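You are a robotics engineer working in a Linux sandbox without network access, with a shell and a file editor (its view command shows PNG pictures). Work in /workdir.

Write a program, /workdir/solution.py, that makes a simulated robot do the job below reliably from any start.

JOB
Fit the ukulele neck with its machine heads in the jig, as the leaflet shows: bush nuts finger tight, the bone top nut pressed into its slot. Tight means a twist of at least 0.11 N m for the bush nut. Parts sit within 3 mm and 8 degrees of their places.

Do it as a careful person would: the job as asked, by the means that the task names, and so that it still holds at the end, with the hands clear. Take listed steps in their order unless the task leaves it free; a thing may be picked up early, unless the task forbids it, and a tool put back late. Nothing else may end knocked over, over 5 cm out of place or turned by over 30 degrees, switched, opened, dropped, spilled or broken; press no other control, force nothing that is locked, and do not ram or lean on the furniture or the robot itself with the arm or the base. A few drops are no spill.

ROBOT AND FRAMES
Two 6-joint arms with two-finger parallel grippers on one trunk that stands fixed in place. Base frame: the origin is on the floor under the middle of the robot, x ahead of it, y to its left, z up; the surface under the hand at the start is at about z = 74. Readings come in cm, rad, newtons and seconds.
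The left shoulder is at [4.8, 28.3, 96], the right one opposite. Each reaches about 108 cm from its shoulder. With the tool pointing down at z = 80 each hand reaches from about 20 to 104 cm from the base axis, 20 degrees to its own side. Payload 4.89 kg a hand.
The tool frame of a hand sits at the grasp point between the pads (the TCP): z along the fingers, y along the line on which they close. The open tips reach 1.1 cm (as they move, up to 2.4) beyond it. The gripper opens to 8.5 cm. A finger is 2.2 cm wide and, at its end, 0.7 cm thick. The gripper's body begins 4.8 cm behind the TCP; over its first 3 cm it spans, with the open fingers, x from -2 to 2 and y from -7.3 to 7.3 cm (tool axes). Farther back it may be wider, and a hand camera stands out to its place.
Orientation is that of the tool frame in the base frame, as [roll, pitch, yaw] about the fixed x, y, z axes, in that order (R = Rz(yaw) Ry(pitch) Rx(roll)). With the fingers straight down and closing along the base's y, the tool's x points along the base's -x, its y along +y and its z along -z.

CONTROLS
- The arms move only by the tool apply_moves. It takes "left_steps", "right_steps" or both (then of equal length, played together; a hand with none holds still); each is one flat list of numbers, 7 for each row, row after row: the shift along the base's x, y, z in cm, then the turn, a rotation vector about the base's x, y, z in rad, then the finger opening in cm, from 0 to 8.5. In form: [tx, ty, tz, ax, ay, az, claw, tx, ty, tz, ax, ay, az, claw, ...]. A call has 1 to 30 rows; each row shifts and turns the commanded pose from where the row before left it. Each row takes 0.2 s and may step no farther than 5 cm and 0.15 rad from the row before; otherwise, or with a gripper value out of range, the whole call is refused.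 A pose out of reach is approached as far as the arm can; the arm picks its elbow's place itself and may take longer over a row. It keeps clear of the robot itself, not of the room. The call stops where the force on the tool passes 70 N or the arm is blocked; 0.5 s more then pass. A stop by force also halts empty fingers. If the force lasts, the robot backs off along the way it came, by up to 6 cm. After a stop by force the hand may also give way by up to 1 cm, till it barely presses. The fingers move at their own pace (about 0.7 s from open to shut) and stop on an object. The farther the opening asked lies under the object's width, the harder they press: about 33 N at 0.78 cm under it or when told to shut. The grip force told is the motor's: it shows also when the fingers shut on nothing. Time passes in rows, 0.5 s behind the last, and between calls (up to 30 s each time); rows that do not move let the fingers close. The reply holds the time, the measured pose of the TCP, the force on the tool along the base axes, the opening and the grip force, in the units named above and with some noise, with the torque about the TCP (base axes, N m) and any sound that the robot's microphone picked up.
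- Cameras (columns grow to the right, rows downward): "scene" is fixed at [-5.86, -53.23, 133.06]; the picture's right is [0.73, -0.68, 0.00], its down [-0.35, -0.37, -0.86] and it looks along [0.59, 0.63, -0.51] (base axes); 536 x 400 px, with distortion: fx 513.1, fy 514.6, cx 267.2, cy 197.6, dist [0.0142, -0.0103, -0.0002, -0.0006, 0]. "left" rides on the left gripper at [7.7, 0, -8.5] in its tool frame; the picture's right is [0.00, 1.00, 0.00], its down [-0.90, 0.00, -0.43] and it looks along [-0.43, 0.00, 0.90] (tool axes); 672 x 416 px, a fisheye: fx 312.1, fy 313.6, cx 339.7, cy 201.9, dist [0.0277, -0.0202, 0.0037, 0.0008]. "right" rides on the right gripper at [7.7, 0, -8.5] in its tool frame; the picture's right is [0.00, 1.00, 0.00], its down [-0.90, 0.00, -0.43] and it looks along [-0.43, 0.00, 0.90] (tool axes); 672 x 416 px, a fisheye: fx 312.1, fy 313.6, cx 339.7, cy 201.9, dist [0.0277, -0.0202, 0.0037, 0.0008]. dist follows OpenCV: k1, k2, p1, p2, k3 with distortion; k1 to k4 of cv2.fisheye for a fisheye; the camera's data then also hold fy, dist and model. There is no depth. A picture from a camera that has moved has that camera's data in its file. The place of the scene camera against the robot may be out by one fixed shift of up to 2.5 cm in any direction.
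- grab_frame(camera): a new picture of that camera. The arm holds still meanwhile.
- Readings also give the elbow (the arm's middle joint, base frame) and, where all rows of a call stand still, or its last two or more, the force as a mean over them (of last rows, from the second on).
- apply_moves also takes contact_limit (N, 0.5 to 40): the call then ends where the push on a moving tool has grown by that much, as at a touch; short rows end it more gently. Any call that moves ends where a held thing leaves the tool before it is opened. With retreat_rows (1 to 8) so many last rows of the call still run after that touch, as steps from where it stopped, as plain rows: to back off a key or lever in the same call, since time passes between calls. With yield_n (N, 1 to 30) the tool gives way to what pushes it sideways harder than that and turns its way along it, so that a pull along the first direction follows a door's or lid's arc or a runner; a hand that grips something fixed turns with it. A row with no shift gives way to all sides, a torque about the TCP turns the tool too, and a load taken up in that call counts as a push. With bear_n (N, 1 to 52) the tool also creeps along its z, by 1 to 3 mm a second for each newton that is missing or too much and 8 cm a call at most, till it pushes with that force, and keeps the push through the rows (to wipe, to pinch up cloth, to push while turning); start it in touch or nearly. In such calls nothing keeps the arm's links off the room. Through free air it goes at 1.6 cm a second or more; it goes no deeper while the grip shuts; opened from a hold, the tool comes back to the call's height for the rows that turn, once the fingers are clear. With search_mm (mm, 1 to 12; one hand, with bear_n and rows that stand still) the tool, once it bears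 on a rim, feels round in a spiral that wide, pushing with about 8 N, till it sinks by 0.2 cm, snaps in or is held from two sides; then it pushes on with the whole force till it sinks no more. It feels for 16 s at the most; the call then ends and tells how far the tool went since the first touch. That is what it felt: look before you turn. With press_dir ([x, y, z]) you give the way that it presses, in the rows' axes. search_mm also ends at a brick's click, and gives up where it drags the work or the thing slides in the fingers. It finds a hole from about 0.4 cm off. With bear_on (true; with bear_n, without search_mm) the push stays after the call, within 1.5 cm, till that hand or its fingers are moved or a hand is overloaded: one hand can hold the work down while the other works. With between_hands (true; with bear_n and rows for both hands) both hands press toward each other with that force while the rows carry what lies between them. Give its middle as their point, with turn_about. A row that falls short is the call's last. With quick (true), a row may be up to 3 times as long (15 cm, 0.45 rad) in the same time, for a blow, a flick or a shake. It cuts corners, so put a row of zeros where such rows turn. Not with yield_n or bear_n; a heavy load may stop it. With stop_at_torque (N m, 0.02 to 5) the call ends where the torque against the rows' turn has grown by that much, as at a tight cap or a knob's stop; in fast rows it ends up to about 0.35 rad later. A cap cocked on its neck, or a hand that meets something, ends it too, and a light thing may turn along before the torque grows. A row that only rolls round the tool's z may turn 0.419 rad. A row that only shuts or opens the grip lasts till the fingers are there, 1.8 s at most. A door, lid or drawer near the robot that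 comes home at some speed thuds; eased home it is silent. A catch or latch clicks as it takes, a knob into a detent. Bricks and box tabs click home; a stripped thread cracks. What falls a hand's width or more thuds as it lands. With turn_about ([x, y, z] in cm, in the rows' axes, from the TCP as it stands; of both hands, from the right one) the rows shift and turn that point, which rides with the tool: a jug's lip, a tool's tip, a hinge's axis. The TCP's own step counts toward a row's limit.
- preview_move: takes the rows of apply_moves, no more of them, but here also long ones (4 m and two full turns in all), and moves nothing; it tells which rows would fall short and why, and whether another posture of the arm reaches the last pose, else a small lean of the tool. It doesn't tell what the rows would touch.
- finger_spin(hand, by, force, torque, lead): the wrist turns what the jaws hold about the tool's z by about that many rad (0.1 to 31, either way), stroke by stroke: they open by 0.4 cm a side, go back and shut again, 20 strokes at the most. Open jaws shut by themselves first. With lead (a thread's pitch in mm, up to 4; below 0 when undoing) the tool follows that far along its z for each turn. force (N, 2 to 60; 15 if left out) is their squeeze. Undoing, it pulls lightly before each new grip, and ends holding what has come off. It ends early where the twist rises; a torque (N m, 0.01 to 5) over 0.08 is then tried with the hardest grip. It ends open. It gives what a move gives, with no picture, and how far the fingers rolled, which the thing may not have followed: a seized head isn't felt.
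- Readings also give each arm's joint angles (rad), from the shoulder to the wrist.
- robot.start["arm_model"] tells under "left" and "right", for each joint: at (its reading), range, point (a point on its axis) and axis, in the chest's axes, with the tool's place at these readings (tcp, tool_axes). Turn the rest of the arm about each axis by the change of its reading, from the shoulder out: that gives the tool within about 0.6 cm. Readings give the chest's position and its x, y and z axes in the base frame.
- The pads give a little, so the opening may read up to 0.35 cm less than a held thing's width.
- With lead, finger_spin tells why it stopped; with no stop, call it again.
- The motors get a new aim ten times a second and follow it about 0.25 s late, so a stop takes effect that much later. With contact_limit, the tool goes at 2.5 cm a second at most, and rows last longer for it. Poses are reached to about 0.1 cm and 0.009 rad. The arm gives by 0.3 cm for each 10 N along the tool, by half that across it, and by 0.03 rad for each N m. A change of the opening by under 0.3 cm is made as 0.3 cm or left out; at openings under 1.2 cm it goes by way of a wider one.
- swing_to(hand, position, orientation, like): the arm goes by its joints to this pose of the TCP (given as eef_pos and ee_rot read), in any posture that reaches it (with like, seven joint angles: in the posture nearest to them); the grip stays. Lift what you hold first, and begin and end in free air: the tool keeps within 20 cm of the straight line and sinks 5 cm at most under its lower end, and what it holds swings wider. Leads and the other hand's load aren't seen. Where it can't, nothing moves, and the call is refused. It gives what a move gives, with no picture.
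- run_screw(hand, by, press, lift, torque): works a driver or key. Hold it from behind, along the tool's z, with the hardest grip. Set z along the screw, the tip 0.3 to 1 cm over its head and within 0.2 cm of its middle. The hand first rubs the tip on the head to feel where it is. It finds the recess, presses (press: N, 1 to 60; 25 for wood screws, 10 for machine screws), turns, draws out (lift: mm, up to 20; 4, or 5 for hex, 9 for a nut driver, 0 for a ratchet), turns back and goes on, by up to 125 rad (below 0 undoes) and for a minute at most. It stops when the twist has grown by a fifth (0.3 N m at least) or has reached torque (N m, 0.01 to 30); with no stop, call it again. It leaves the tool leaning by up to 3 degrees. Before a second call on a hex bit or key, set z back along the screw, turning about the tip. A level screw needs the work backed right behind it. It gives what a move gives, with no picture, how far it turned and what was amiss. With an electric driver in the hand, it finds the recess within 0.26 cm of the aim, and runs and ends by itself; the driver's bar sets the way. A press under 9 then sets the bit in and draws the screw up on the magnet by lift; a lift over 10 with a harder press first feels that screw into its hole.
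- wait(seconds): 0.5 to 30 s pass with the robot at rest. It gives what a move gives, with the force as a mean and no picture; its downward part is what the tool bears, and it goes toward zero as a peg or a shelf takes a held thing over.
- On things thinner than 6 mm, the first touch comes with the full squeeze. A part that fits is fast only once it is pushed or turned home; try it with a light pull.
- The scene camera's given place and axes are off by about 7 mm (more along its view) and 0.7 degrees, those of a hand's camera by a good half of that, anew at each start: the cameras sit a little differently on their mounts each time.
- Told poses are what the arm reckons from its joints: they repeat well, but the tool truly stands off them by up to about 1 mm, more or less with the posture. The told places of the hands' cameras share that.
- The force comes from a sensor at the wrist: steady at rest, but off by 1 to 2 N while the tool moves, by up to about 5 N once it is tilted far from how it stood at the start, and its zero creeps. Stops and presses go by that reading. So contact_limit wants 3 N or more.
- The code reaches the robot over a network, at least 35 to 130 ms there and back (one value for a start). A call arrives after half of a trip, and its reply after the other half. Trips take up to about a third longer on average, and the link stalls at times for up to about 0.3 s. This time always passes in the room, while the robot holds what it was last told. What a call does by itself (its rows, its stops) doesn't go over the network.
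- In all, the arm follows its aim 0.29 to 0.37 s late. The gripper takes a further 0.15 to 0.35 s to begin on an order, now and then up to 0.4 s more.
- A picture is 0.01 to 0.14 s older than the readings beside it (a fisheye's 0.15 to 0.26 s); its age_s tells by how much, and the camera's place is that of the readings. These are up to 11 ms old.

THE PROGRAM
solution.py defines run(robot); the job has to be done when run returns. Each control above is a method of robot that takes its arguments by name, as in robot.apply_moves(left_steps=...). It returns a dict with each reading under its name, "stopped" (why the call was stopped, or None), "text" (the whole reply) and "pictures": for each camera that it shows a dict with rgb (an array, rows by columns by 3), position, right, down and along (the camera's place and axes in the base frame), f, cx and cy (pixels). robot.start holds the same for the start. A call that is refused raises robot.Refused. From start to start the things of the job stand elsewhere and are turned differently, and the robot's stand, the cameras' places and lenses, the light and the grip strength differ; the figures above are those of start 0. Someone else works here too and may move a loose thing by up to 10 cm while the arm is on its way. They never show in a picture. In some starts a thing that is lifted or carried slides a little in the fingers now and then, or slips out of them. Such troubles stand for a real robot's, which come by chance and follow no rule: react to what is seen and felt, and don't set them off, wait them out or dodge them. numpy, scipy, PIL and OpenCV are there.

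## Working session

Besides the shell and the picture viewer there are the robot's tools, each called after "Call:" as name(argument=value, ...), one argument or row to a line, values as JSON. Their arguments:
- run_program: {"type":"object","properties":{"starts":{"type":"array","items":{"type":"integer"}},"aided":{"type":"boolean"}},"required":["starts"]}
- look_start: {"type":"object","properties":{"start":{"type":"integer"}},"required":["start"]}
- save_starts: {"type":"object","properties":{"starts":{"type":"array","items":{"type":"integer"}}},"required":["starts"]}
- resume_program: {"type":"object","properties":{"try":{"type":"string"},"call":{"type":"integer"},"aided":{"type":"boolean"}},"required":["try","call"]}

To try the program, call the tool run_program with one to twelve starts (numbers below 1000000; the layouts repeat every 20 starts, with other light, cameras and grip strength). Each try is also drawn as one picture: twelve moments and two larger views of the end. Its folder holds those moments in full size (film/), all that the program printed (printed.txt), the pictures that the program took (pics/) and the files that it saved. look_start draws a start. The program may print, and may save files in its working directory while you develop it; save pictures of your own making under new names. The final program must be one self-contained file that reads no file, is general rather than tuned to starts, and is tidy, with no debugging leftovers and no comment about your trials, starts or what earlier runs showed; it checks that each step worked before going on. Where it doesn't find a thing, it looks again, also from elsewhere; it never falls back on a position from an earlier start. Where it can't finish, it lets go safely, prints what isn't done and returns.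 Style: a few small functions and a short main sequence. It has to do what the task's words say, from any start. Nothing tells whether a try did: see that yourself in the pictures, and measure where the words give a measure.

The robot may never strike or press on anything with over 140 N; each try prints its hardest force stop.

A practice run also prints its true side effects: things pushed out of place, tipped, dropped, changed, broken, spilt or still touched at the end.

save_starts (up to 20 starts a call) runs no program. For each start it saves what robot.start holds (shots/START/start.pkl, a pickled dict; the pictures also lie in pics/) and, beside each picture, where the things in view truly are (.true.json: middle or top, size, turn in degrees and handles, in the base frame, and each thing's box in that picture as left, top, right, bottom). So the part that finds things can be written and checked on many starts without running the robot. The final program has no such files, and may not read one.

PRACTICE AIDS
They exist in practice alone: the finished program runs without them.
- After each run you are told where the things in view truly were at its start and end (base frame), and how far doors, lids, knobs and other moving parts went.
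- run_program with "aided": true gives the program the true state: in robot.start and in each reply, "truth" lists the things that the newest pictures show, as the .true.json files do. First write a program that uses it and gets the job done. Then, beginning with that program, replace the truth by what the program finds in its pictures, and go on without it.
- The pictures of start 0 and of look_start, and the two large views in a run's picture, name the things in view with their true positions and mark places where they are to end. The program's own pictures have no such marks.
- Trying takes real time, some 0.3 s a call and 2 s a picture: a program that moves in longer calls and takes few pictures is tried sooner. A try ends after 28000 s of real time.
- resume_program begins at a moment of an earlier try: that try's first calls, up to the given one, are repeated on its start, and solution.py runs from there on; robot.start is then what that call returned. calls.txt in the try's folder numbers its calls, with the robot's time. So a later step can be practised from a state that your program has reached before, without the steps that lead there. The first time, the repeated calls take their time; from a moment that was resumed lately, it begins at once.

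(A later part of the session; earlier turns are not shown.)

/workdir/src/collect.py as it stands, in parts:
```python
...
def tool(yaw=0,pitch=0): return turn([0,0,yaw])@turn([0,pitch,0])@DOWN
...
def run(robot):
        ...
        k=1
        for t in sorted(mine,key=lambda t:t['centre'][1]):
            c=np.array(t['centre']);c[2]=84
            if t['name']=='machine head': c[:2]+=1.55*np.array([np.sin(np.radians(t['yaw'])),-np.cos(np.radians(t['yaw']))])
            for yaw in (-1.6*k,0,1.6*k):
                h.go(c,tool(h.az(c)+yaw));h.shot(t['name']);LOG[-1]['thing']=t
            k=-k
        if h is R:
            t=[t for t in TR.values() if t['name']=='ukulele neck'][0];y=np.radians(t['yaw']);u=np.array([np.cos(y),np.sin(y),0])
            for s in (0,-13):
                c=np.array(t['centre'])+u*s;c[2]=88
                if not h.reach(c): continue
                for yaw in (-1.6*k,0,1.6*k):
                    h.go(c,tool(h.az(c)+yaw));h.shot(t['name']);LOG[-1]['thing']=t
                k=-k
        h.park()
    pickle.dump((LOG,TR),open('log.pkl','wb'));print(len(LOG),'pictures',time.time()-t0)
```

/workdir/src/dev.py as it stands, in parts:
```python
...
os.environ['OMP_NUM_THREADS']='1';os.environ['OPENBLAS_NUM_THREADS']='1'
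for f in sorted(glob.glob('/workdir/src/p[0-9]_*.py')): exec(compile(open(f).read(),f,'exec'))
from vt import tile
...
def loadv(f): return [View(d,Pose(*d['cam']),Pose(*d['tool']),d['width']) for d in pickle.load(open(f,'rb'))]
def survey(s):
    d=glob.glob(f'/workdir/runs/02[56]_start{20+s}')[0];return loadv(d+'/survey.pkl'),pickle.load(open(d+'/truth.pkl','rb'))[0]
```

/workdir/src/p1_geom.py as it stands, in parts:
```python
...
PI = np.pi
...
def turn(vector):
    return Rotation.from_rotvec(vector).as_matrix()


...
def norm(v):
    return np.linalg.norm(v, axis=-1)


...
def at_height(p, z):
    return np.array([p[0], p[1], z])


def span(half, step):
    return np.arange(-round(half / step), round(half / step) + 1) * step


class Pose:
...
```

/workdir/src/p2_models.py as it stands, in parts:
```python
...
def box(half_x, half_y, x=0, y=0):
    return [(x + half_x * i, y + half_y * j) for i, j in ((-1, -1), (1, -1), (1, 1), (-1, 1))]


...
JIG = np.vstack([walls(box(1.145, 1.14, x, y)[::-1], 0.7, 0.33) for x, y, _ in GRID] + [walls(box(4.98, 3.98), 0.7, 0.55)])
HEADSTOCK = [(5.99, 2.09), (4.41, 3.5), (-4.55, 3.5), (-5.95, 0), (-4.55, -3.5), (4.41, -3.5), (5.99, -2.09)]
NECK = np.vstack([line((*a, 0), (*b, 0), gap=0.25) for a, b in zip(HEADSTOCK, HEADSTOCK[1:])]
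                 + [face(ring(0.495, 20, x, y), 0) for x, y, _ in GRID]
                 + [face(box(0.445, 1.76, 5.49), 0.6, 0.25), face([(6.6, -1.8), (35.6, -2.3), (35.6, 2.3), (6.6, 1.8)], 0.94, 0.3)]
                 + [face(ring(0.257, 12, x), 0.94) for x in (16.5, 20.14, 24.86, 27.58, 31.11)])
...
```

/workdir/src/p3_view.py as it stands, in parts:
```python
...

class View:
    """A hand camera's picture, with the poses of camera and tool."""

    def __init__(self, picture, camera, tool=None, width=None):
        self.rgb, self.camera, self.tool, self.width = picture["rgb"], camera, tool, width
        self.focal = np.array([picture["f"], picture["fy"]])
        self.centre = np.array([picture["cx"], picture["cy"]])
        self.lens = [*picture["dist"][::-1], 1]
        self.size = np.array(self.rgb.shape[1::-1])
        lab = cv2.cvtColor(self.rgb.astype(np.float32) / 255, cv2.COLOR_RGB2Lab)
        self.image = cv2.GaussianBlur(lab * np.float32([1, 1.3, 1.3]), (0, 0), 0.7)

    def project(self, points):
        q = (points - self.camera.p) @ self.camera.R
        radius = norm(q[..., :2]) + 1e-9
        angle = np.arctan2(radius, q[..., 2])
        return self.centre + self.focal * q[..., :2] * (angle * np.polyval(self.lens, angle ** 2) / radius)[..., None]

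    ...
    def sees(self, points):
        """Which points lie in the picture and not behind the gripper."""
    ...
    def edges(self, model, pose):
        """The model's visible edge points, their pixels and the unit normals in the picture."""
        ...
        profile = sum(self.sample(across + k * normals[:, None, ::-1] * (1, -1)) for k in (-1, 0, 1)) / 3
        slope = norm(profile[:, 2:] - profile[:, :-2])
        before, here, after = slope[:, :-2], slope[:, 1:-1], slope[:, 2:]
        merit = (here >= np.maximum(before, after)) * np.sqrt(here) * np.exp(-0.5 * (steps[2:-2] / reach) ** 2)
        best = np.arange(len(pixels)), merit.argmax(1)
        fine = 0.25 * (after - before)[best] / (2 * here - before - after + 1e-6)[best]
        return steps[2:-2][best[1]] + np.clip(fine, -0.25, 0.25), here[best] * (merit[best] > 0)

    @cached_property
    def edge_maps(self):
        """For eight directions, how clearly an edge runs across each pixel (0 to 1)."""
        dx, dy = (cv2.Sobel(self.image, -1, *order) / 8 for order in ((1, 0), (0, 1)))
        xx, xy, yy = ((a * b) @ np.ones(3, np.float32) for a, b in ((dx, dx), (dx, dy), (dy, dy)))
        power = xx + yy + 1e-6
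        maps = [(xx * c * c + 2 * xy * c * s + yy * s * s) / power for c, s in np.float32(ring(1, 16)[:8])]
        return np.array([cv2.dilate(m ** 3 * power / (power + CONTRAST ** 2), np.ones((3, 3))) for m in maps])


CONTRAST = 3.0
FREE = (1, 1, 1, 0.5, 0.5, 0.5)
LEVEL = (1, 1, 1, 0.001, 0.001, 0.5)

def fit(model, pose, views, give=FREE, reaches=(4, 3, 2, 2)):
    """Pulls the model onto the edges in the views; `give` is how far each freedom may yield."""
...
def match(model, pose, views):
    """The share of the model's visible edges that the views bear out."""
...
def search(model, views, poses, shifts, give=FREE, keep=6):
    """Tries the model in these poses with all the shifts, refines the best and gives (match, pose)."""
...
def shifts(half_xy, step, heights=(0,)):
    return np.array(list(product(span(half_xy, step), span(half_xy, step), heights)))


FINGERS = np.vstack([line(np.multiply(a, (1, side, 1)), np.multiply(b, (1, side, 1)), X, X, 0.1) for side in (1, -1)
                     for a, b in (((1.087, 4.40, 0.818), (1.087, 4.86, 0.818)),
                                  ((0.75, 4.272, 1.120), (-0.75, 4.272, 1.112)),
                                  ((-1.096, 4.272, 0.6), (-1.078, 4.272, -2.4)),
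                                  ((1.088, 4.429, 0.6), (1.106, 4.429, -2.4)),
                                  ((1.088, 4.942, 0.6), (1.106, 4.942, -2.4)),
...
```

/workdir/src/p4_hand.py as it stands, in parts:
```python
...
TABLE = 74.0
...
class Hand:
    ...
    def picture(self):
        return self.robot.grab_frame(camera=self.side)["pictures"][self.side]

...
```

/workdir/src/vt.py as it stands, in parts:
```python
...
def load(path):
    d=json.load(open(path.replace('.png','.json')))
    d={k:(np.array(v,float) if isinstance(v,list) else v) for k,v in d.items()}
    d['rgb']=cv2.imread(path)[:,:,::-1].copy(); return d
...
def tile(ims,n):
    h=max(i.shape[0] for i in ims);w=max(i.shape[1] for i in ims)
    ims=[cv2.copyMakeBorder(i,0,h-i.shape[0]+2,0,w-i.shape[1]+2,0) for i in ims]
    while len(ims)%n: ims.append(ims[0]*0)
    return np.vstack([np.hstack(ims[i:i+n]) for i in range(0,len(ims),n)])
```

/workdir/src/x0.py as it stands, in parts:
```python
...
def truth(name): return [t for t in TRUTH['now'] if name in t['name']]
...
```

```bash
cd /workdir
python3 - <<'EOF'
s=open('/workdir/src/p3_view.py').read()
s=s.replace('''    def __init__(self, picture, camera, tool=None, width=None):
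        self.rgb, self.camera, self.tool, self.width = picture["rgb"], camera, tool, width
''','''    def __init__(self, picture, camera, tool=None, width=None, balance=0):
        self.rgb, self.camera, self.tool, self.width, self.balance = picture["rgb"], camera, tool, width, balance
''')
s=s.replace('''    @cached_property
    def edge_maps(self):''','''    @cached_property
    def tints(self):
        return tints(self.rgb) - np.float32(self.balance)

    def tint_at(self, points):
        """The colour in which each point shows, or NaN where it is out of sight."""
        colours, seen = np.full((len(points), 2), np.nan, np.float32), self.sees(points)
        column, row = np.rint(self.project(points[seen])).astype(int).T
        colours[seen] = self.tints[row, column]
        return colours

    @cached_property
    def edge_maps(self):''')
s=s.replace('''class View:
''','''def tints(rgb):
    """Colours without their brightness: log(red / green) and log(green / blue)."""
    return -np.diff(np.log(cv2.GaussianBlur(rgb.astype(np.float32), (0, 0), 0.8) + 4))


def table_tint(pictures):
    """The commonest warm colour in pictures of the table."""
    colours = np.vstack([tints(picture["rgb"])[::3, ::3].reshape(-1, 2) for picture in pictures])
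    counts, *bins = np.histogram2d(*colours.T, 80, ((0.15, 0.55), (0.3, 0.7)))
    return [edges[i] for edges, i in zip(bins, np.unravel_index(ndimage.gaussian_filter(counts, 3).argmax(), counts.shape))]


class View:
''')
open('/workdir/src/p3_view.py','w').write(s)
s=open('/workdir/src/dev.py').read()
s=s[:s.index('def survey(s)')]+'''def survey(s):
    d=glob.glob(f'/workdir/runs/02[56]_start{20+s}')[0];V=loadv(d+'/survey.pkl')
    for G in(V[:6],V[6:]):
        b=table_tint([dict(rgb=v.rgb) for v in G])
        for v in G: v.balance=b
    return V,pickle.load(open(d+'/truth.pkl','rb'))[0]
JIGS=[(64,9.6),(64,9.6),(64,14.6),(69,14.6),(74,19.6),(69,14.6),(74,9.6),(69,9.6),(69,4.6),(69,19.6),(64,9.6),(64,4.6),(69,19.6),(74,19.6),(74,14.6),(74,24.6),(64,14.6),(64,14.6),(74,14.6),(69,9.6)]
import warnings;warnings.simplefilter('ignore')
'''
open('/workdir/src/dev.py','w').write(s)
EOF
cat > src/p5_find.py <<'EOF'
# ---------------------------------------------------------------- finding things
# Colours are told as tints less that of the table.

WOOD, GREY, RED, GREEN = (-0.16, -0.17), (-0.3, -0.44), (0.13, -0.2), (-0.65, -0.15)
CELL = 0.25
CELLS = np.stack(np.meshgrid(np.arange(22, 92, CELL), np.arange(-62, 58, CELL), 0, indexing="ij"), -1)[:, :, 0]


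def likeness(colours, tint, spread=0.1):
    return np.nan_to_num(np.exp(-0.5 * (norm(colours - tint) / spread) ** 2))


def chart(views, z):
    """The table seen from above: the colour that the views agree on at height z over each cell."""
    points = CELLS.reshape(-1, 3) + z * Z
    colours = np.full((len(views), len(points), 2), np.nan, np.float32)
    for layer, view in zip(colours, views):
        near = norm(points - view.camera.p) < 46
        layer[near] = view.tint_at(points[near])
    colours.sort(0)
    count = np.isfinite(colours).sum(0, keepdims=True)
    middle = sum(np.take_along_axis(colours, k, 0) for k in ((count - 1) // 2, count // 2)) / 2
    return middle.reshape(*CELLS.shape[:2], 2)


def find_pattern(views, z, patches):
    """The level pose at which patches (outline, tint) lie best on the chart; later ones cover earlier ones."""
    colours, trials = chart(views, z), []
    maps = [likeness(colours, tint, 0.13).astype(np.float32) for _, tint in patches]
    half = int(max(norm(np.array(corners)).max() for corners, _ in patches) / CELL) + 1
    for yaw in span(PI, PI / 60):
        stencil = np.zeros((2 * half + 1,) * 2, np.uint8)
        for k, (corners, _) in enumerate(patches, 1):
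            cv2.fillPoly(stencil, [np.int32(np.rint(corners @ turn(yaw * Z)[1::-1, :2].T / CELL) + half)], k)
        score = sum(cv2.filter2D(m, -1, np.float32(stencil == k) / (stencil == k).sum(), borderType=cv2.BORDER_CONSTANT)
                    for k, m in enumerate(maps, 1))
        trials.append((score.max() / len(maps), Pose(CELLS.reshape(-1, 3)[score.argmax()] + z * Z, turn(yaw * Z))))
    return max(trials, key=lambda trial: trial[0])


def nearest(views, point, count=4):
    return sorted((view for view in views if view.sees(point[None])[0]), key=lambda view: norm(view.camera.p - point))[:count]


def find_jig(views):
    return find_pattern(views, TABLE + 1.5, [(box(8, 5.3), WOOD), (box(4.9, 3.9), GREY), (box(1.5, 2.5, 33.5), GREEN)])


def find_neck(views):
    return find_pattern(views, TABLE + 3, [(HEADSTOCK, RED), (box(9, 1.6, 16), (-0.15, -0.42))])
EOF
cat > /tmp/a.py <<'EOF'
import sys;sys.path.insert(0,'/workdir/src')
exec(open('/workdir/src/dev.py').read())
for s in range(20):
    V,T=survey(s);t=time.time();q,J=find_jig(V);q2,N=find_neck(V);t1=time.time()
    qj,J2=search(JIG,nearest(V,J.p),[Pose(at_height(J.p,75.2),J.R@turn(a*Z)) for a in span(.06,.02)],shifts(.7,.1),LEVEL)
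    qn,N2=search(NECK,nearest(V,N((5,0,0)),5),[N*Pose(R=turn(a*Z)@turn(b*Y)@turn(c*X)) for a in span(.06,.03) for b in span(.09,.03) for c in span(.24,.24)],shifts(1.2,.15,span(1.5,.3)))
    tn=[x for x in T if x['name']=='ukulele neck'][0]
    print(s,np.round(V[0].balance,2),f'{q:.2f} {qj:.2f}',(J2.p[:2]-JIGS[s]).round(2),round(np.degrees(J2.yaw),1),f'| {q2:.2f} {qn:.2f}',(N.p-N2.p).round(1),(N2((14.83,0,-.15))-tn['centre']).round(1),N2,tn['yaw'],tn['tilt'],np.degrees(N2.R[2,:2]).round(0),round(t1-t,1),round(time.time()-t1,1))
EOF
python3 /tmp/a.py
```

```text
0 [0.29 0.43] 0.75 0.88 [0.07 0.03] -90.0 | 0.91 0.77 [-0.  -0.1  0.2] [ 0.1 -0.   0. ] <[41.03  9.62 76.83] yaw -89.9 tilt 0.5> -90.0 0 [0. 1.] 6.5 3.3
1 [0.34 0.48] 0.74 0.85 [0.04 0.05] -89.9 | 0.80 0.73 [ 0.3 -0.5  0.4] [ 0.1 -0.  -0.1] <[ 39.65 -11.72  76.56] yaw -7.0 tilt 13.3> -7.0 13 [ 1. 13.] 6.3 2.9
2 [0.27 0.44] 0.80 0.86 [-0.    0.04] -89.9 | 0.93 0.73 [ 0.1 -0.1  0.1] [ 0.1 -0.1  0. ] <[38.15 12.34 76.89] yaw -86.1 tilt 0.4> -86.0 0 [-0.  0.] 6.3 3.4
3 [0.32 0.43] 0.73 0.67 [-0.1  -0.03] -89.7 | 0.91 0.56 [ 0.  -0.4  0. ] [-0.  -0.   0.1] <[45.72 16.11 76.97] yaw -89.4 tilt 0.3> -90.0 0 [-0.  0.] 6.5 3.5
4 [0.38 0.53] 0.80 0.84 [-0.    0.03] -89.9 | 0.93 0.79 [-0.  -0.1 -0. ] [ 0.  -0.   0.1] <[51.01 19.59 77.01] yaw -90.0 tilt 0.4> -90.0 0 [-0. -0.] 6.5 3.3
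5 [0.27 0.41] 0.72 0.84 [0.02 0.02] -89.9 | 0.92 0.72 [ 0.1 -0.1  0.1] [ 0.  -0.   0.1] <[45.94 15.32 76.91] yaw -90.4 tilt 0.6> -90.0 0 [0. 1.] 6.5 3.6
6 [0.32 0.43] 0.73 0.79 [0.08 0.05] -89.9 | 0.85 0.64 [0.2 0.3 0.9] [ 0.1  0.1 -0. ] <[52.33 -8.02 76.11] yaw 92.9 tilt 3.0> 93.0 3 [ 3. -1.] 6.4 3.2
7 [0.28 0.48] 0.79 0.86 [0.07 0.07] -89.9 | 0.93 0.77 [-0.1 -0.1  0.1] [ 0.1 -0.   0.1] <[46.08  9.61 76.88] yaw -90.0 tilt 0.4> -90.0 0 [0. 0.] 6.4 3.3
8 [0.33 0.5 ] 0.74 0.68 [0.06 0.07] -89.9 | 0.91 0.56 [0.1 0.  0. ] [0.1 0.  0.1] <[47.17  6.73 76.98] yaw -89.2 tilt 0.7> -89.0 0 [-0.  1.] 6.5 3.6
9 [0.36 0.49] 0.72 0.82 [ 0.07 -0.03] -90.0 | 0.90 0.59 [ 0.  -0.1  0.1] [ 0.1 -0.   0.1] <[43.48 19.57 76.91] yaw -86.2 tilt 0.4> -86.0 0 [0. 0.] 6.5 3.5
10 [0.32 0.47] 0.79 0.75 [0.08 0.02] -90.0 | 0.91 0.64 [-0.  -0.2  0.1] [-0.1  0.   0. ] <[39.54  5.42 76.87] yaw -86.9 tilt 1.1> -87.0 0 [-0.  1.] 6.6 3.6
11 [0.39 0.57] 0.76 0.85 [0.07 0.  ] -89.9 | 0.90 0.74 [ 0.  -0.8 -1. ] [ 0.1 -0.  -0. ] <[ 47.73 -15.41  78.04] yaw -110.5 tilt 4.5> -111.0 5 [-4. -1.] 6.5 2.9
12 [0.33 0.5 ] 0.76 0.82 [ 0.02 -0.04] -89.9 | 0.66 0.74 [-0.4 -0.1  0.3] [ 0.  -0.   0.1] <[73.89 -2.19 76.67] yaw -160.2 tilt 2.2> -160.0 2 [ 2. -1.] 6.6 3.2
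13 [0.26 0.45] 0.80 0.83 [0.05 0.02] -90.0 | 0.92 0.72 [ 0.1 -0.2  0.1] [0.  0.  0.1] <[47.88 16.22 76.92] yaw -85.9 tilt 0.0> -86.0 0 [ 0. -0.] 6.6 3.7
14 [0.32 0.48] 0.79 0.82 [0.06 0.02] -89.9 | 0.74 0.75 [-0.3 -0.7  0.1] [ 0.2  0.  -0. ] <[55.76 -5.57 76.94] yaw -92.2 tilt 13.1> -92.0 13 [ -1. -13.] 6.6 3.5
15 [0.29 0.4 ] 0.74 0.82 [-0.01  0.05] -89.9 | 0.87 0.76 [-0.1  0.1 -0.1] [-0.  0.  0.] <[ 51.64 -22.89  77.07] yaw 96.8 tilt 0.4> 97.0 1 [-0. -0.] 6.5 3.3
16 [0.29 0.43] 0.79 0.87 [-0.   0.1] -89.9 | 0.93 0.79 [ 0.  -0.2  0.1] [0. 0. 0.] <[40.98 14.66 76.86] yaw -89.9 tilt 0.4> -90.0 0 [-0.  0.] 7.2 3.9
17 [0.28 0.42] 0.76 0.83 [-0.02  0.01] -89.9 | 0.72 0.77 [-0.6 -0.1  0.4] [-0.1  0.  -0. ] <[68.82 -7.62 76.56] yaw 169.7 tilt 2.1> 170.0 2 [1. 2.] 7.2 3.3
18 [0.32 0.52] 0.74 0.83 [0.08 0.03] -90.0 | 0.90 0.67 [-0.1 -0.2  0.1] [ 0.  -0.   0.1] <[52.15 13.42 76.88] yaw -91.6 tilt 0.8> -92.0 0 [0. 1.] 7.0 3.6
19 [0.29 0.44] 0.76 0.86 [ 0.02 -0.  ] -90.1 | 0.92 0.78 [ 0.1 -0.3  0.1] [-0.   0.   0.1] <[46.68 13.54 76.91] yaw -90.8 tilt 0.4> -91.0 0 [-0.  0.] 7.0 3.9
```

```bash
cd /workdir; cat > /tmp/a.py <<'EOF'
import sys;sys.path.insert(0,'/workdir/src')
exec(open('/workdir/src/dev.py').read())
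for s in range(20):
    V,T=survey(s);J=Pose((*JIGS[s],75.2),turn(-PI/2*Z));o=f'{s:2}'
    for G in(V[:6],V[6:]):
        W=nearest(G,J.p,5);P=fit(JIG,J,W,LEVEL);m=G[0].tool.inverse*G[0].camera
        fv=View(dict(rgb=np.median([v.rgb for v in G],0),f=G[0].focal[0],fy=G[0].focal[1],cx=G[0].centre[0],cy=G[0].centre[1],dist=G[0].lens[-2::-1]),m)
        o+=f' | {len(W)} {match(JIG,P,W):.2f} {(P.p-J.p).round(2)} fing {match(FINGERS,Pose(),[fv]):.2f} {m.p.round(2)}'
    print(o)
EOF
python3 /tmp/a.py
```

```text
 0 | 4 0.86 [ 0.09  0.02 -0.01] fing 0.88 [ 7.43 -0.02 -8.31] | 5 0.86 [0.05 0.01 0.14] fing 0.88 [ 7.85 -0.01 -8.11]
 1 | 4 0.85 [ 0.04  0.05 -0.05] fing 0.88 [ 7.63 -0.24 -8.41] | 4 0.86 [0.05 0.01 0.09] fing 0.85 [ 7.34 -0.19 -7.82]
 2 | 5 0.84 [ 0.01  0.04 -0.02] fing 0.83 [ 7.68  0.16 -8.54] | 3 0.87 [-0.04 -0.08  0.19] fing 0.88 [ 7.61 -0.14 -8.43]
 3 | 5 0.73 [-0.11 -0.06 -0.03] fing 0.82 [ 8.   -0.03 -7.89] | 2 0.88 [ 0.04 -0.04  0.18] fing 0.88 [ 7.71 -0.2  -8.  ]
 4 | 4 0.85 [0.02 0.01 0.07] fing 0.89 [ 7.57 -0.26 -8.04] | 2 0.87 [-0.11 -0.04  0.28] fing 0.88 [ 7.67  0.03 -8.93]
 5 | 5 0.83 [0.04 0.02 0.01] fing 0.82 [ 7.65  0.46 -8.7 ] | 2 0.88 [-0.02 -0.    0.09] fing 0.86 [ 7.89 -0.18 -9.01]
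 6 | 4 0.78 [0.14 0.05 0.05] fing 0.85 [ 8.23  0.69 -8.55] | 3 0.82 [-0.03 -0.03  0.23] fing 0.83 [ 7.61 -0.2  -8.08]
 7 | 4 0.88 [0.08 0.09 0.01] fing 0.88 [ 7.33  0.51 -8.45] | 3 0.90 [ 0.04 -0.04  0.12] fing 0.89 [ 7.52  0.09 -9.18]
 8 | 4 0.83 [ 0.15  0.06 -0.01] fing 0.85 [ 7.85  0.08 -8.55] | 4 0.80 [-0.06  0.04  0.19] fing 0.79 [ 7.8   0.22 -8.88]
 9 | 4 0.83 [ 0.1  -0.03  0.07] fing 0.89 [ 7.92  0.16 -8.02] | 2 0.86 [-0.06 -0.09  0.19] fing 0.86 [ 7.42 -0.16 -8.52]
10 | 4 0.85 [ 0.11  0.02 -0.02] fing 0.89 [ 8.03  0.12 -8.15] | 5 0.85 [-0.1   0.02  0.  ] fing 0.88 [ 7.63 -0.05 -8.1 ]
11 | 4 0.85 [ 0.07 -0.01 -0.12] fing 0.87 [ 8.14  0.56 -9.01] | 4 0.87 [ 0.05 -0.01  0.09] fing 0.89 [ 7.43  0.07 -8.42]
12 | 4 0.83 [ 0.03 -0.05  0.01] fing 0.86 [ 7.95  0.23 -8.44] | 2 0.89 [ 0.02 -0.07  0.18] fing 0.87 [ 7.82  0.16 -7.68]
13 | 4 0.86 [ 0.05  0.   -0.  ] fing 0.88 [ 7.85 -0.57 -8.47] | 2 0.87 [ 0.01 -0.13  0.27] fing 0.89 [ 7.96  0.51 -7.2 ]
14 | 5 0.80 [0.04 0.03 0.05] fing 0.89 [ 6.84 -0.29 -7.74] | 2 0.84 [ 0.14 -0.02  0.04] fing 0.85 [ 7.75  0.35 -7.79]
15 | 3 0.82 [0.01 0.03 0.03] fing 0.86 [ 7.17 -0.2  -8.45] | 2 0.84 [-0.1   0.01  0.16] fing 0.85 [ 7.94  0.19 -8.67]
16 | 5 0.88 [ 0.02  0.1  -0.03] fing 0.88 [ 8.07 -0.03 -8.64] | 3 0.83 [-0.03  0.06  0.11] fing 0.84 [ 7.7  -0.1  -8.01]
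17 | 5 0.82 [-0.    0.03 -0.02] fing 0.86 [ 7.83  0.14 -9.08] | 3 0.84 [-0.01 -0.07  0.05] fing 0.84 [ 7.9  -0.1  -8.87]
18 | 5 0.77 [0.1  0.04 0.05] fing 0.83 [ 7.62  0.13 -7.79] | 2 0.88 [ 0.01 -0.01  0.07] fing 0.87 [ 7.48 -0.43 -7.97]
19 | 4 0.86 [ 0.02 -0.   -0.01] fing 0.86 [ 7.37 -0.28 -8.15] | 3 0.88 [-0.01 -0.06  0.18] fing 0.88 [ 7.76  0.06 -8.99]
```

```bash
cd /workdir; cat >> src/p5_find.py <<'EOF'


def blobs(views, shade, least):
    """Points, clearest first, where something small stands out from its surroundings in a shade."""
    found = []
    for z in (TABLE + 0.6, TABLE + 1.6, TABLE + 4):
        level = np.float32(np.nan_to_num(chart(views, z) @ shade))
        level = cv2.morphologyEx(level, cv2.MORPH_TOPHAT, cv2.getStructuringElement(cv2.MORPH_ELLIPSE, (13, 13)))
        level = cv2.GaussianBlur(level, (0, 0), 0.5 / CELL)
        peaks = (level == ndimage.maximum_filter(level, 7)) & (level > least)
        found += zip(level[peaks], CELLS[peaks] + z * Z)
    points = []
    for _, point in sorted(found, key=lambda blob: -blob[0]):
        if all(norm((point - other)[:2]) > 1 for other in points):
            points.append(point)
    return points
EOF
cat > /tmp/a.py <<'EOF'
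import sys;sys.path.insert(0,'/workdir/src')
exec(open('/workdir/src/dev.py').read())
import functools
_c=chart;C={}
def chart(V,z):
    if (id(V),z) not in C: C[id(V),z]=_c(V,z)
    return C[id(V),z]
def tpos(t):
    c=np.array(t['centre'],float)
    if t['name']=='machine head': c=at_height(c,74.6)-turn(np.radians(t['yaw']+90)*Z)@[1.5,-.2,0]
    return c
for s in range(20):
    C.clear();V,T=survey(s);o=f'{s:2}'
    for shade,least,names in(((-.5,1),.06,['bush nut']),((-1.35,-1.35),.08,['machine head','bone top nut','bush washer'])):
        B=np.array(blobs(V,np.array(shade),least));o+=f' | {len(B)}:'
        for n in names:
            o+=' '+n[5]
            for t in T:
                if t['name']==n: d=norm((B-tpos(t))[:,:2]);o+=f' {d.argmin()}({d.min():.1f})'
    print(o)
EOF
python3 /tmp/a.py
```

```text
 0 | 198: n 30(0.2) 48(0.1) 27(0.0) 17(0.0) | 321: n 20(0.2) 14(0.2) 12(0.3) 11(0.2) t 15(0.8) w 78(0.0) 84(0.2) 83(0.2) 74(0.3)
 1 | 227: n 28(0.1) 18(0.1) 23(0.2) 16(0.2) | 334: n 13(0.0) 14(0.3) 15(0.2) 9(0.2) t 34(0.2) w 85(0.0) 256(1.3) 193(0.6) 87(0.5)
 2 | 198: n 39(0.1) 20(0.2) 41(0.1) 21(0.2) | 330: n 15(0.3) 18(0.3) 12(0.2) 9(0.2) t 65(0.5) w 73(0.2) 91(0.1) 80(0.2) 86(0.2)
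 3 | 163: n 18(0.1) 27(0.1) 38(0.1) 30(0.2) | 290: n 9(0.1) 12(0.2) 8(0.2) 10(0.3) t 36(0.1) w 91(0.3) 98(0.2) 83(0.3) 76(0.3)
 4 | 268: n 100(0.3) 86(0.2) 46(0.1) 50(0.1) | 363: n 16(0.1) 8(0.3) 14(0.2) 11(0.2) t 23(0.9) w 84(0.5) 78(0.5) 80(0.4) 101(0.4)
 5 | 180: n 54(0.0) 23(0.0) 33(0.1) 51(0.1) | 329: n 7(0.2) 5(0.1) 9(0.2) 6(0.0) t 295(0.8) w 117(0.3) 120(0.3) 101(0.2) 90(0.1)
 6 | 211: n 27(0.2) 23(0.2) 21(0.2) 33(0.1) | 324: n 13(0.1) 11(0.1) 12(0.3) 10(0.1) t 42(0.6) w 85(0.2) 83(0.3) 75(0.2) 74(0.2)
 7 | 196: n 48(0.3) 56(0.4) 36(0.0) 50(0.1) | 320: n 12(0.1) 9(0.1) 7(0.2) 10(0.1) t 32(0.9) w 97(0.5) 95(0.5) 90(0.3) 86(0.5)
 8 | 237: n 21(0.2) 16(0.2) 37(0.1) 32(0.1) | 340: n 16(0.2) 12(0.3) 13(0.1) 9(0.2) t 29(0.1) w 121(0.3) 90(0.5) 83(0.5) 120(0.2)
 9 | 239: n 39(0.3) 32(0.1) 23(0.2) 69(0.1) | 346: n 20(0.1) 12(0.0) 10(0.2) 13(0.0) t 137(0.7) w 127(0.3) 129(0.2) 113(0.3) 102(0.2)
10 | 177: n 33(0.2) 36(0.1) 40(0.1) 18(0.0) | 305: n 13(0.1) 14(0.2) 10(0.1) 11(0.1) t 35(0.4) w 80(0.1) 77(0.3) 69(0.2) 73(0.1)
11 | 236: n 21(0.2) 23(0.0) 13(0.1) 44(0.1) | 343: n 9(0.1) 14(0.1) 13(0.2) 12(0.2) t 81(0.4) w 65(0.7) 55(0.5) 76(0.3) 94(0.4)
12 | 219: n 51(0.0) 52(0.2) 175(3.5) 21(0.2) | 322: n 17(0.2) 16(0.1) 14(0.3) 13(0.3) t 19(0.7) w 165(0.2) 168(0.2) 178(1.0) 250(0.5)
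13 | 247: n 55(0.1) 48(0.2) 43(0.0) 34(0.2) | 339: n 21(0.2) 19(0.1) 16(0.1) 14(0.1) t 43(0.4) w 76(0.3) 71(0.2) 79(0.4) 92(0.2)
14 | 196: n 62(0.1) 57(0.3) 25(0.1) 176(1.7) | 352: n 15(0.0) 11(0.1) 5(0.4) 7(0.3) t 24(0.6) w 49(0.3) 60(0.3) 57(0.4) 44(0.2)
15 | 223: n 41(0.2) 40(0.2) 26(0.2) 30(0.1) | 301: n 21(0.1) 16(0.2) 22(0.3) 17(0.2) t 53(0.4) w 103(0.3) 77(0.1) 72(0.2) 78(0.2)
16 | 174: n 22(0.1) 29(0.3) 48(0.2) 46(0.2) | 329: n 10(0.2) 8(0.5) 12(0.4) 14(0.2) t 49(0.5) w 58(0.0) 70(0.1) 66(0.2) 65(0.2)
17 | 209: n 19(0.0) 40(0.0) 36(0.1) 24(0.1) | 334: n 7(0.1) 8(0.2) 5(0.3) 6(0.1) t 15(0.5) w 239(1.5) 99(0.3) 88(0.2) 95(0.2)
18 | 264: n 61(0.1) 57(0.3) 45(0.2) 30(0.2) | 350: n 11(0.0) 9(0.3) 13(0.2) 10(0.2) t 83(1.1) w 69(0.3) 107(0.4) 85(0.2) 60(0.2)
19 | 226: n 154(0.2) 44(0.1) 46(0.2) 42(0.2) | 317: n 14(0.3) 16(0.3) 13(0.2) 12(0.2) t 72(0.6) w 115(0.2) 107(0.2) 94(0.3) 90(0.2)
```

```bash
cd /workdir; cat > /tmp/a.py <<'EOF'
import sys;sys.path.insert(0,'/workdir/src')
exec(open('/workdir/src/dev.py').read())
ims=[]
disc=lambda r:cv2.getStructuringElement(cv2.MORPH_ELLIPSE,(2*int(r/CELL)+1,)*2)
for s in (5,9,19):
    V,T=survey(s);c=chart(V,74.6);c2=chart(V,75.6)
    ground=np.maximum(likeness(c,(0,0),.06),likeness(c,WOOD,.06))
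    for A in (ground*255,)+tuple(cv2.GaussianBlur(cv2.morphologyEx(np.float32(np.nan_to_num(cc@sh)),cv2.MORPH_TOPHAT,disc(1.5)),(0,0),2)*k for cc,sh,k in((c,(-.5,1),900),(c2,(-1.35,-1.35),500))):
        ims.append(cv2.applyColorMap(np.clip(A[::-1,::-1],0,255).astype(np.uint8),cv2.COLORMAP_TURBO))
cv2.imwrite('/workdir/v/a.png',tile(ims,3))
EOF
python3 /tmp/a.py
```

```text
(no output)
```

View /workdir/v/a.png

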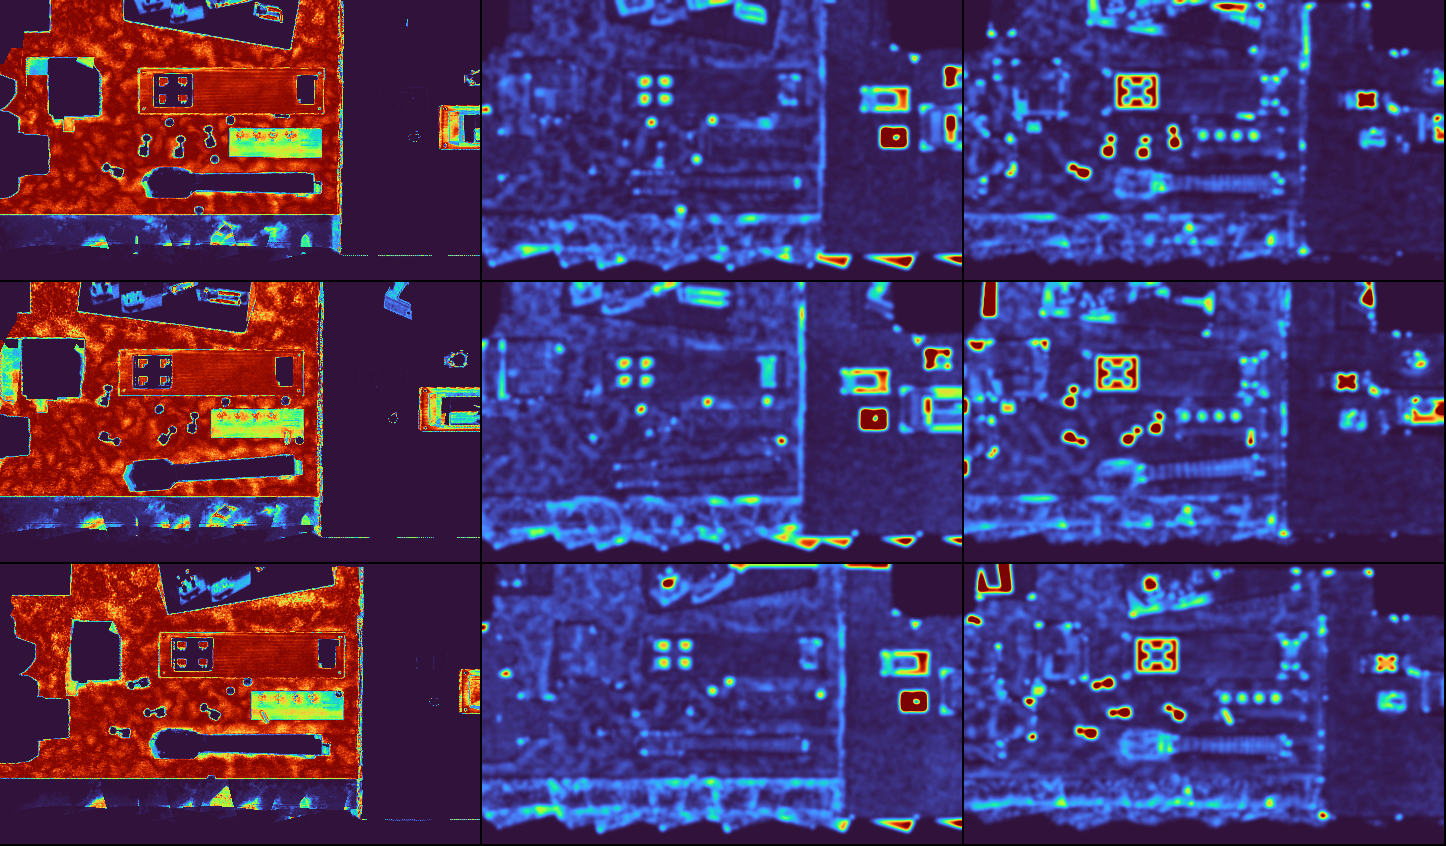

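```bash
cd /workdir; cat > src/p5_find.py <<'EOF'
# ---------------------------------------------------------------- finding things
# Colours are told as tints less that of the table.

BARE, WOOD, GREY = (0, 0), (-0.14, -0.17), (-0.3, -0.44)
RED, DARK, GREEN = (0.13, -0.2), (-0.15, -0.42), (-0.65, -0.15)
CELL = 0.25
CELLS = np.stack(np.meshgrid(np.arange(22, 92, CELL), np.arange(-62, 58, CELL), 0, indexing="ij"), -1)[:, :, 0]


def likeness(colours, *wanted, spread=0.07):
    return np.nan_to_num(np.exp(-0.5 * np.min([norm(colours - tint) for tint in wanted], 0) ** 2 / spread ** 2))


def blur(level, cm):
    return cv2.GaussianBlur(np.float32(level), (0, 0), cm / CELL)


def chart(views, z):
    """The table from above: for each cell, the middle colour at height z in the three nearest views."""
    points = CELLS.reshape(-1, 3) + z * Z
    distances = np.array([norm(points - view.camera.p) for view in views])
    colours = np.full((*distances.shape, 2), np.nan, np.float32)
    for layer, near, view in zip(colours, distances < 42, views):
        layer[near] = view.tint_at(points[near])
    order = np.argsort(distances + 100 * np.isnan(colours[..., 0]), 0)[:3]
    low, middle, _ = np.sort(np.take_along_axis(colours, order[..., None], 0), 0)
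    return np.where(np.isnan(middle), low, middle).reshape(*CELLS.shape[:2], 2)


def find_pattern(views, z, patches):
    """Where patches (outline, tint) lie best on the chart, as (likeness, pose); later ones cover earlier ones."""
    colours, trials = chart(views, z)[::2, ::2], []
    maps = [np.float32(likeness(colours, tint, spread=0.13)) for _, tint in patches]
    half = int(max(norm(np.array(corners)).max() for corners, _ in patches) / (2 * CELL)) + 1
    for yaw in span(PI, PI / 60):
        stencil = np.zeros((2 * half + 1,) * 2, np.uint8)
        for k, (corners, _) in enumerate(patches, 1):
            cv2.fillPoly(stencil, [np.int32(np.rint(corners @ turn(yaw * Z)[1::-1, :2].T / (2 * CELL)) + half)], k)
        score = sum(cv2.filter2D(m, -1, np.float32(stencil == k) / (stencil == k).sum(), borderType=cv2.BORDER_CONSTANT)
                    for k, m in enumerate(maps, 1))
        trials.append((score.max() / len(maps), Pose(CELLS[::2, ::2].reshape(-1, 3)[score.argmax()] + z * Z, turn(yaw * Z))))
    return max(trials, key=lambda trial: trial[0])


def nearest(views, point, count=4):
    return sorted((view for view in views if view.sees(point[None])[0]), key=lambda view: norm(view.camera.p - point))[:count]


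def find_jig(views):
    return find_pattern(views, TABLE + 1.5, [(box(8, 5.3), WOOD), (box(4.9, 3.9), GREY), (box(1.5, 2.5, 33.5), GREEN)])


def find_neck(views):
    return find_pattern(views, TABLE + 3, [(HEADSTOCK, RED), (box(9, 1.6, 16), DARK)])


def blobs(views, shade):
    """Points, clearest first, where something small stands out in a shade, chiefly from table or wood."""
    found = []
    for z in TABLE + np.array([0.4, 1, 1.7, 4]):
        colours = chart(views, z)
        level = np.float32(np.maximum(np.nan_to_num(colours @ shade, nan=9), 0))
        level = blur(cv2.morphologyEx(level, cv2.MORPH_TOPHAT, cv2.getStructuringElement(cv2.MORPH_ELLIPSE, (13, 13))), 0.5)
        level *= (blur(np.isnan(colours[..., 0]), 1) < 0.01) * np.minimum(0.15 + 2 * blur(likeness(colours, BARE, WOOD, RED), 2), 1)
        peaks = (level == ndimage.maximum_filter(level, 7)) & (level > 0.08)
        found += zip(level[peaks], CELLS[peaks] + z * Z)
    points = []
    for _, point in sorted(found, key=lambda blob: -blob[0]):
        if all(norm((point - other)[:2]) > 1.2 or abs(point[2] - other[2]) > 2 for other in points):
            points.append(point)
    return points
EOF
sed -i 's/B=np.array(blobs(V,np.array(shade),least))/B=np.array(blobs(V,np.array(shade)))/' /tmp/b.py 2>/dev/null
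cat > /tmp/a.py <<'EOF'
import sys;sys.path.insert(0,'/workdir/src')
exec(open('/workdir/src/dev.py').read())
_c=chart;C={}
def chart(V,z):
    if (id(V),z) not in C: C[id(V),z]=_c(V,z)
    return C[id(V),z]
def tpos(t):
    c=np.array(t['centre'],float)
    if t['name']=='machine head': c=at_height(c,74.6)-turn(np.radians(t['yaw']+90)*Z)@[1.5,-.2,0]
    return c
for s in range(20):
    C.clear();V,T=survey(s);o=f'{s:2}';t0=time.time()
    for shade,names in(((-1.5,3),['bush nut']),((-1.35,-1.35),['machine head','bone top nut','bush washer'])):
        B=np.array(blobs(V,np.array(shade)));o+=f' | {len(B)}:'
        for n in names:
            o+=' '+n[5]
            for t in T:
                if t['name']==n: d=norm((B-tpos(t))[:,:2])+9*(B[:,2]>77);o+=f' {d.argmin()}({d.min():.1f})'
    print(o,round(time.time()-t0,1))
EOF
python3 /tmp/a.py
```

```text
 0 | 114: n 6(0.1) 16(0.1) 5(0.0) 2(0.2) | 230: n 10(0.2) 8(0.2) 7(0.3) 5(0.2) t 43(0.0) w 48(0.3) 58(0.1) 61(0.1) 46(0.1) 3.1
 1 | 121: n 4(0.1) 2(0.1) 7(0.2) 10(0.1) | 257: n 7(0.4) 9(0.3) 3(0.2) 5(0.4) t 38(0.7) w 39(0.2) 186(2.4) 119(0.6) 42(0.2) 3.0
 2 | 90: n 8(0.1) 68(0.3) 89(0.2) 7(0.2) | 222: n 7(0.3) 10(0.3) 9(0.2) 6(0.2) t 27(0.1) w 45(0.0) 40(0.1) 60(0.1) 62(0.2) 3.0
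 3 | 120: n 6(0.5) 8(0.1) 15(0.2) 7(0.2) | 247: n 8(0.3) 9(0.4) 6(0.2) 7(0.3) t 36(0.7) w 55(0.3) 63(0.1) 53(0.5) 57(0.5) 3.1
 4 | 173: n 38(0.3) 89(0.2) 30(0.1) 21(0.1) | 264: n 8(0.1) 9(0.3) 5(0.4) 7(0.2) t 36(0.2) w 51(0.4) 48(0.2) 52(0.4) 46(0.2) 3.1
 5 | 100: n 9(0.0) 4(0.0) 31(0.1) 7(0.2) | 260: n 6(0.2) 3(0.1) 5(0.2) 4(0.0) t 98(1.0) w 55(0.5) 53(0.3) 51(0.3) 47(0.2) 3.0
 6 | 142: n 2(0.2) 3(0.3) 4(0.2) 14(0.3) | 234: n 6(0.3) 3(0.1) 2(0.3) 1(0.1) t 45(0.4) w 60(0.0) 66(0.1) 65(0.3) 57(0.3) 3.2
 7 | 116: n 43(0.1) 21(0.5) 31(0.0) 33(0.2) | 245: n 6(0.1) 5(0.1) 3(0.3) 2(0.2) t 32(0.4) w 55(0.3) 46(0.5) 59(0.2) 65(0.4) 2.9
 8 | 155: n 0(0.3) 1(0.2) 4(0.1) 3(0.1) | 268: n 6(0.2) 4(0.3) 5(0.1) 3(0.3) t 16(0.6) w 58(0.3) 67(0.5) 68(0.2) 57(0.2) 3.1
 9 | 140: n 45(0.0) 5(0.1) 2(0.2) 19(0.1) | 268: n 10(0.2) 8(0.0) 9(0.1) 7(0.3) t 36(0.9) w 67(0.3) 81(0.3) 70(0.1) 68(0.3) 3.1
10 | 84: n 41(0.1) 11(0.1) 13(0.2) 3(0.0) | 262: n 3(0.1) 7(0.2) 4(0.2) 5(0.1) t 23(0.4) w 42(0.2) 65(0.1) 62(0.0) 61(0.3) 3.1
11 | 109: n 2(0.2) 0(0.0) 8(0.1) 9(0.1) | 265: n 5(0.1) 6(0.2) 2(0.2) 4(0.2) t 57(0.2) w 41(0.7) 30(0.7) 60(0.4) 79(0.4) 3.0
12 | 121: n 12(6.5) 12(0.2) 29(8.5) 0(0.2) | 263: n 12(0.1) 8(0.1) 9(0.3) 7(0.2) t 19(0.7) w 65(0.3) 91(0.2) 142(0.5) 173(0.6) 3.1
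13 | 152: n 89(0.5) 44(0.5) 3(0.0) 2(0.1) | 246: n 9(0.2) 6(0.1) 7(0.1) 5(0.1) t 30(0.9) w 55(0.0) 54(0.1) 53(0.2) 50(0.2) 3.1
14 | 131: n 6(0.4) 17(0.3) 2(0.2) 74(0.9) | 246: n 11(0.0) 6(0.1) 3(0.2) 2(0.3) t 34(0.5) w 38(0.2) 43(0.2) 42(0.2) 40(0.2) 3.2
15 | 121: n 8(0.5) 3(0.1) 7(0.2) 5(0.1) | 198: n 3(0.1) 4(0.2) 7(0.3) 1(0.2) t 39(0.4) w 48(0.2) 52(0.3) 50(0.2) 49(0.1) 3.0
16 | 76: n 8(0.1) 6(0.3) 40(0.2) 7(0.2) | 234: n 8(0.2) 9(0.5) 10(0.1) 11(0.2) t 61(0.8) w 49(0.3) 44(0.2) 51(0.1) 57(0.3) 2.9
17 | 109: n 7(0.0) 10(0.2) 8(0.2) 6(0.1) | 237: n 10(0.1) 5(0.1) 6(0.3) 8(0.2) t 16(0.3) w 87(1.5) 148(0.8) 59(0.1) 62(0.2) 2.9
18 | 176: n 63(0.2) 7(0.1) 9(0.2) 4(0.2) | 259: n 2(0.3) 4(0.1) 8(0.4) 1(0.2) t 51(0.1) w 59(0.2) 62(0.1) 58(0.4) 54(0.1) 3.3
19 | 130: n 24(0.2) 37(0.3) 97(0.2) 34(0.2) | 233: n 4(0.1) 6(0.3) 3(0.2) 5(0.1) t 102(0.2) w 53(0.3) 51(0.2) 59(0.2) 60(0.4) 3.0
```

```bash
cd /workdir; cat > /tmp/a.py <<'EOF'
import sys;sys.path.insert(0,'/workdir/src')
exec(open('/workdir/src/dev.py').read())
ims=[]
for s in (2,19):
    V,T=survey(s)
    for shade,n in(((-1.5,3),100),((-1.35,-1.35),100)):
        c=chart(V,74.4 if shade[1]>0 else 75)
        im=cv2.applyColorMap(np.clip((np.nan_to_num(c@shade)*(128 if shade[1]>0 else 160)+(128 if shade[1]>0 else 60))[::-1,::-1],0,255).astype(np.uint8),cv2.COLORMAP_TURBO);im=cv2.resize(im,None,fx=1.6,fy=1.6)
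        for i,b in enumerate(blobs(V,np.array(shade))[:n]): cv2.putText(im,str(i),(int((58-b[1])/CELL*1.6)+3,int((92-b[0])/CELL*1.6)),0,.35,(255,255,255) if b[2]>77 else (0,0,0),1)
        ims.append(im)
cv2.imwrite('/workdir/v/a.png',tile(ims,2))
EOF
python3 /tmp/a.py
```

```text
(no output)
```

View /workdir/v/a.png

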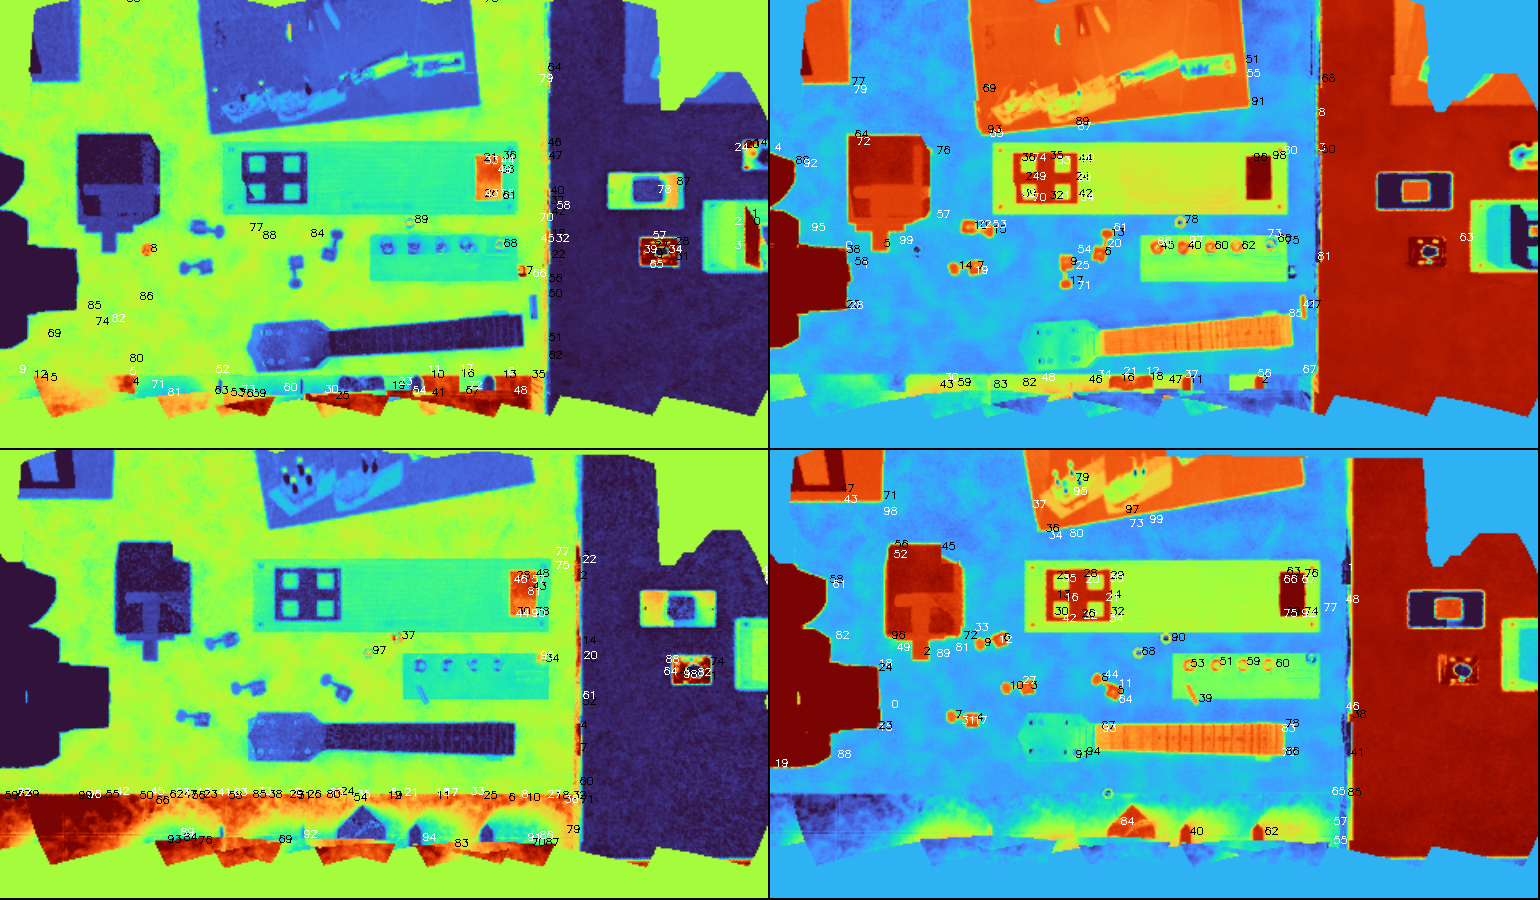

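```bash
cd /workdir; cat > /tmp/a.py <<'EOF'
import sys;sys.path.insert(0,'/workdir/src')
exec(open('/workdir/src/dev.py').read())
def feats(v):
    if not hasattr(v,'F'):
        odd=1-likeness(v.tints,BARE,(-.07,-.085),(-.11,-.17),(-.2,-.17),spread=.07)
        E=np.array([cv2.GaussianBlur(m,(0,0),6) for m in v.edge_maps]);E=E+np.roll(E,1,0)+np.roll(E,-1,0)
        v.F=np.dstack([odd,E.min(0)]).astype(np.float32)
    return v.F
def chart2(views,z,k=4):
    points = CELLS.reshape(-1, 3) + z * Z
    distances = np.array([norm(points - view.camera.p) for view in views])
    colours = np.full((*distances.shape, 2), np.nan, np.float32)
    for layer, near, view in zip(colours, distances < 42, views):
        view.tints;t=view.tints;view.tints=feats(view);layer[near] = view.tint_at(points[near]);view.tints=t
    order = np.argsort(distances + 100 * np.isnan(colours[..., 0]), 0)[:k]
    return np.nanmean(np.take_along_axis(colours, order[..., None], 0), 0).reshape(*CELLS.shape[:2], 2)
ims=[]
for s in (2,5,19):
    V,T=survey(s);c=chart2(V,75);o=np.nan_to_num(c[...,0],nan=1)
    th=blur(cv2.morphologyEx(o,cv2.MORPH_TOPHAT,cv2.getStructuringElement(cv2.MORPH_ELLIPSE,(13,13))),.5)
    for A in(o*255,th*300,np.nan_to_num(c[...,1])*500): ims.append(cv2.applyColorMap(np.clip(A[::-1,::-1],0,255).astype(np.uint8),cv2.COLORMAP_TURBO))
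cv2.imwrite('/workdir/v/a.png',tile(ims,3))
EOF
python3 /tmp/a.py
```

```text
(no output)
```

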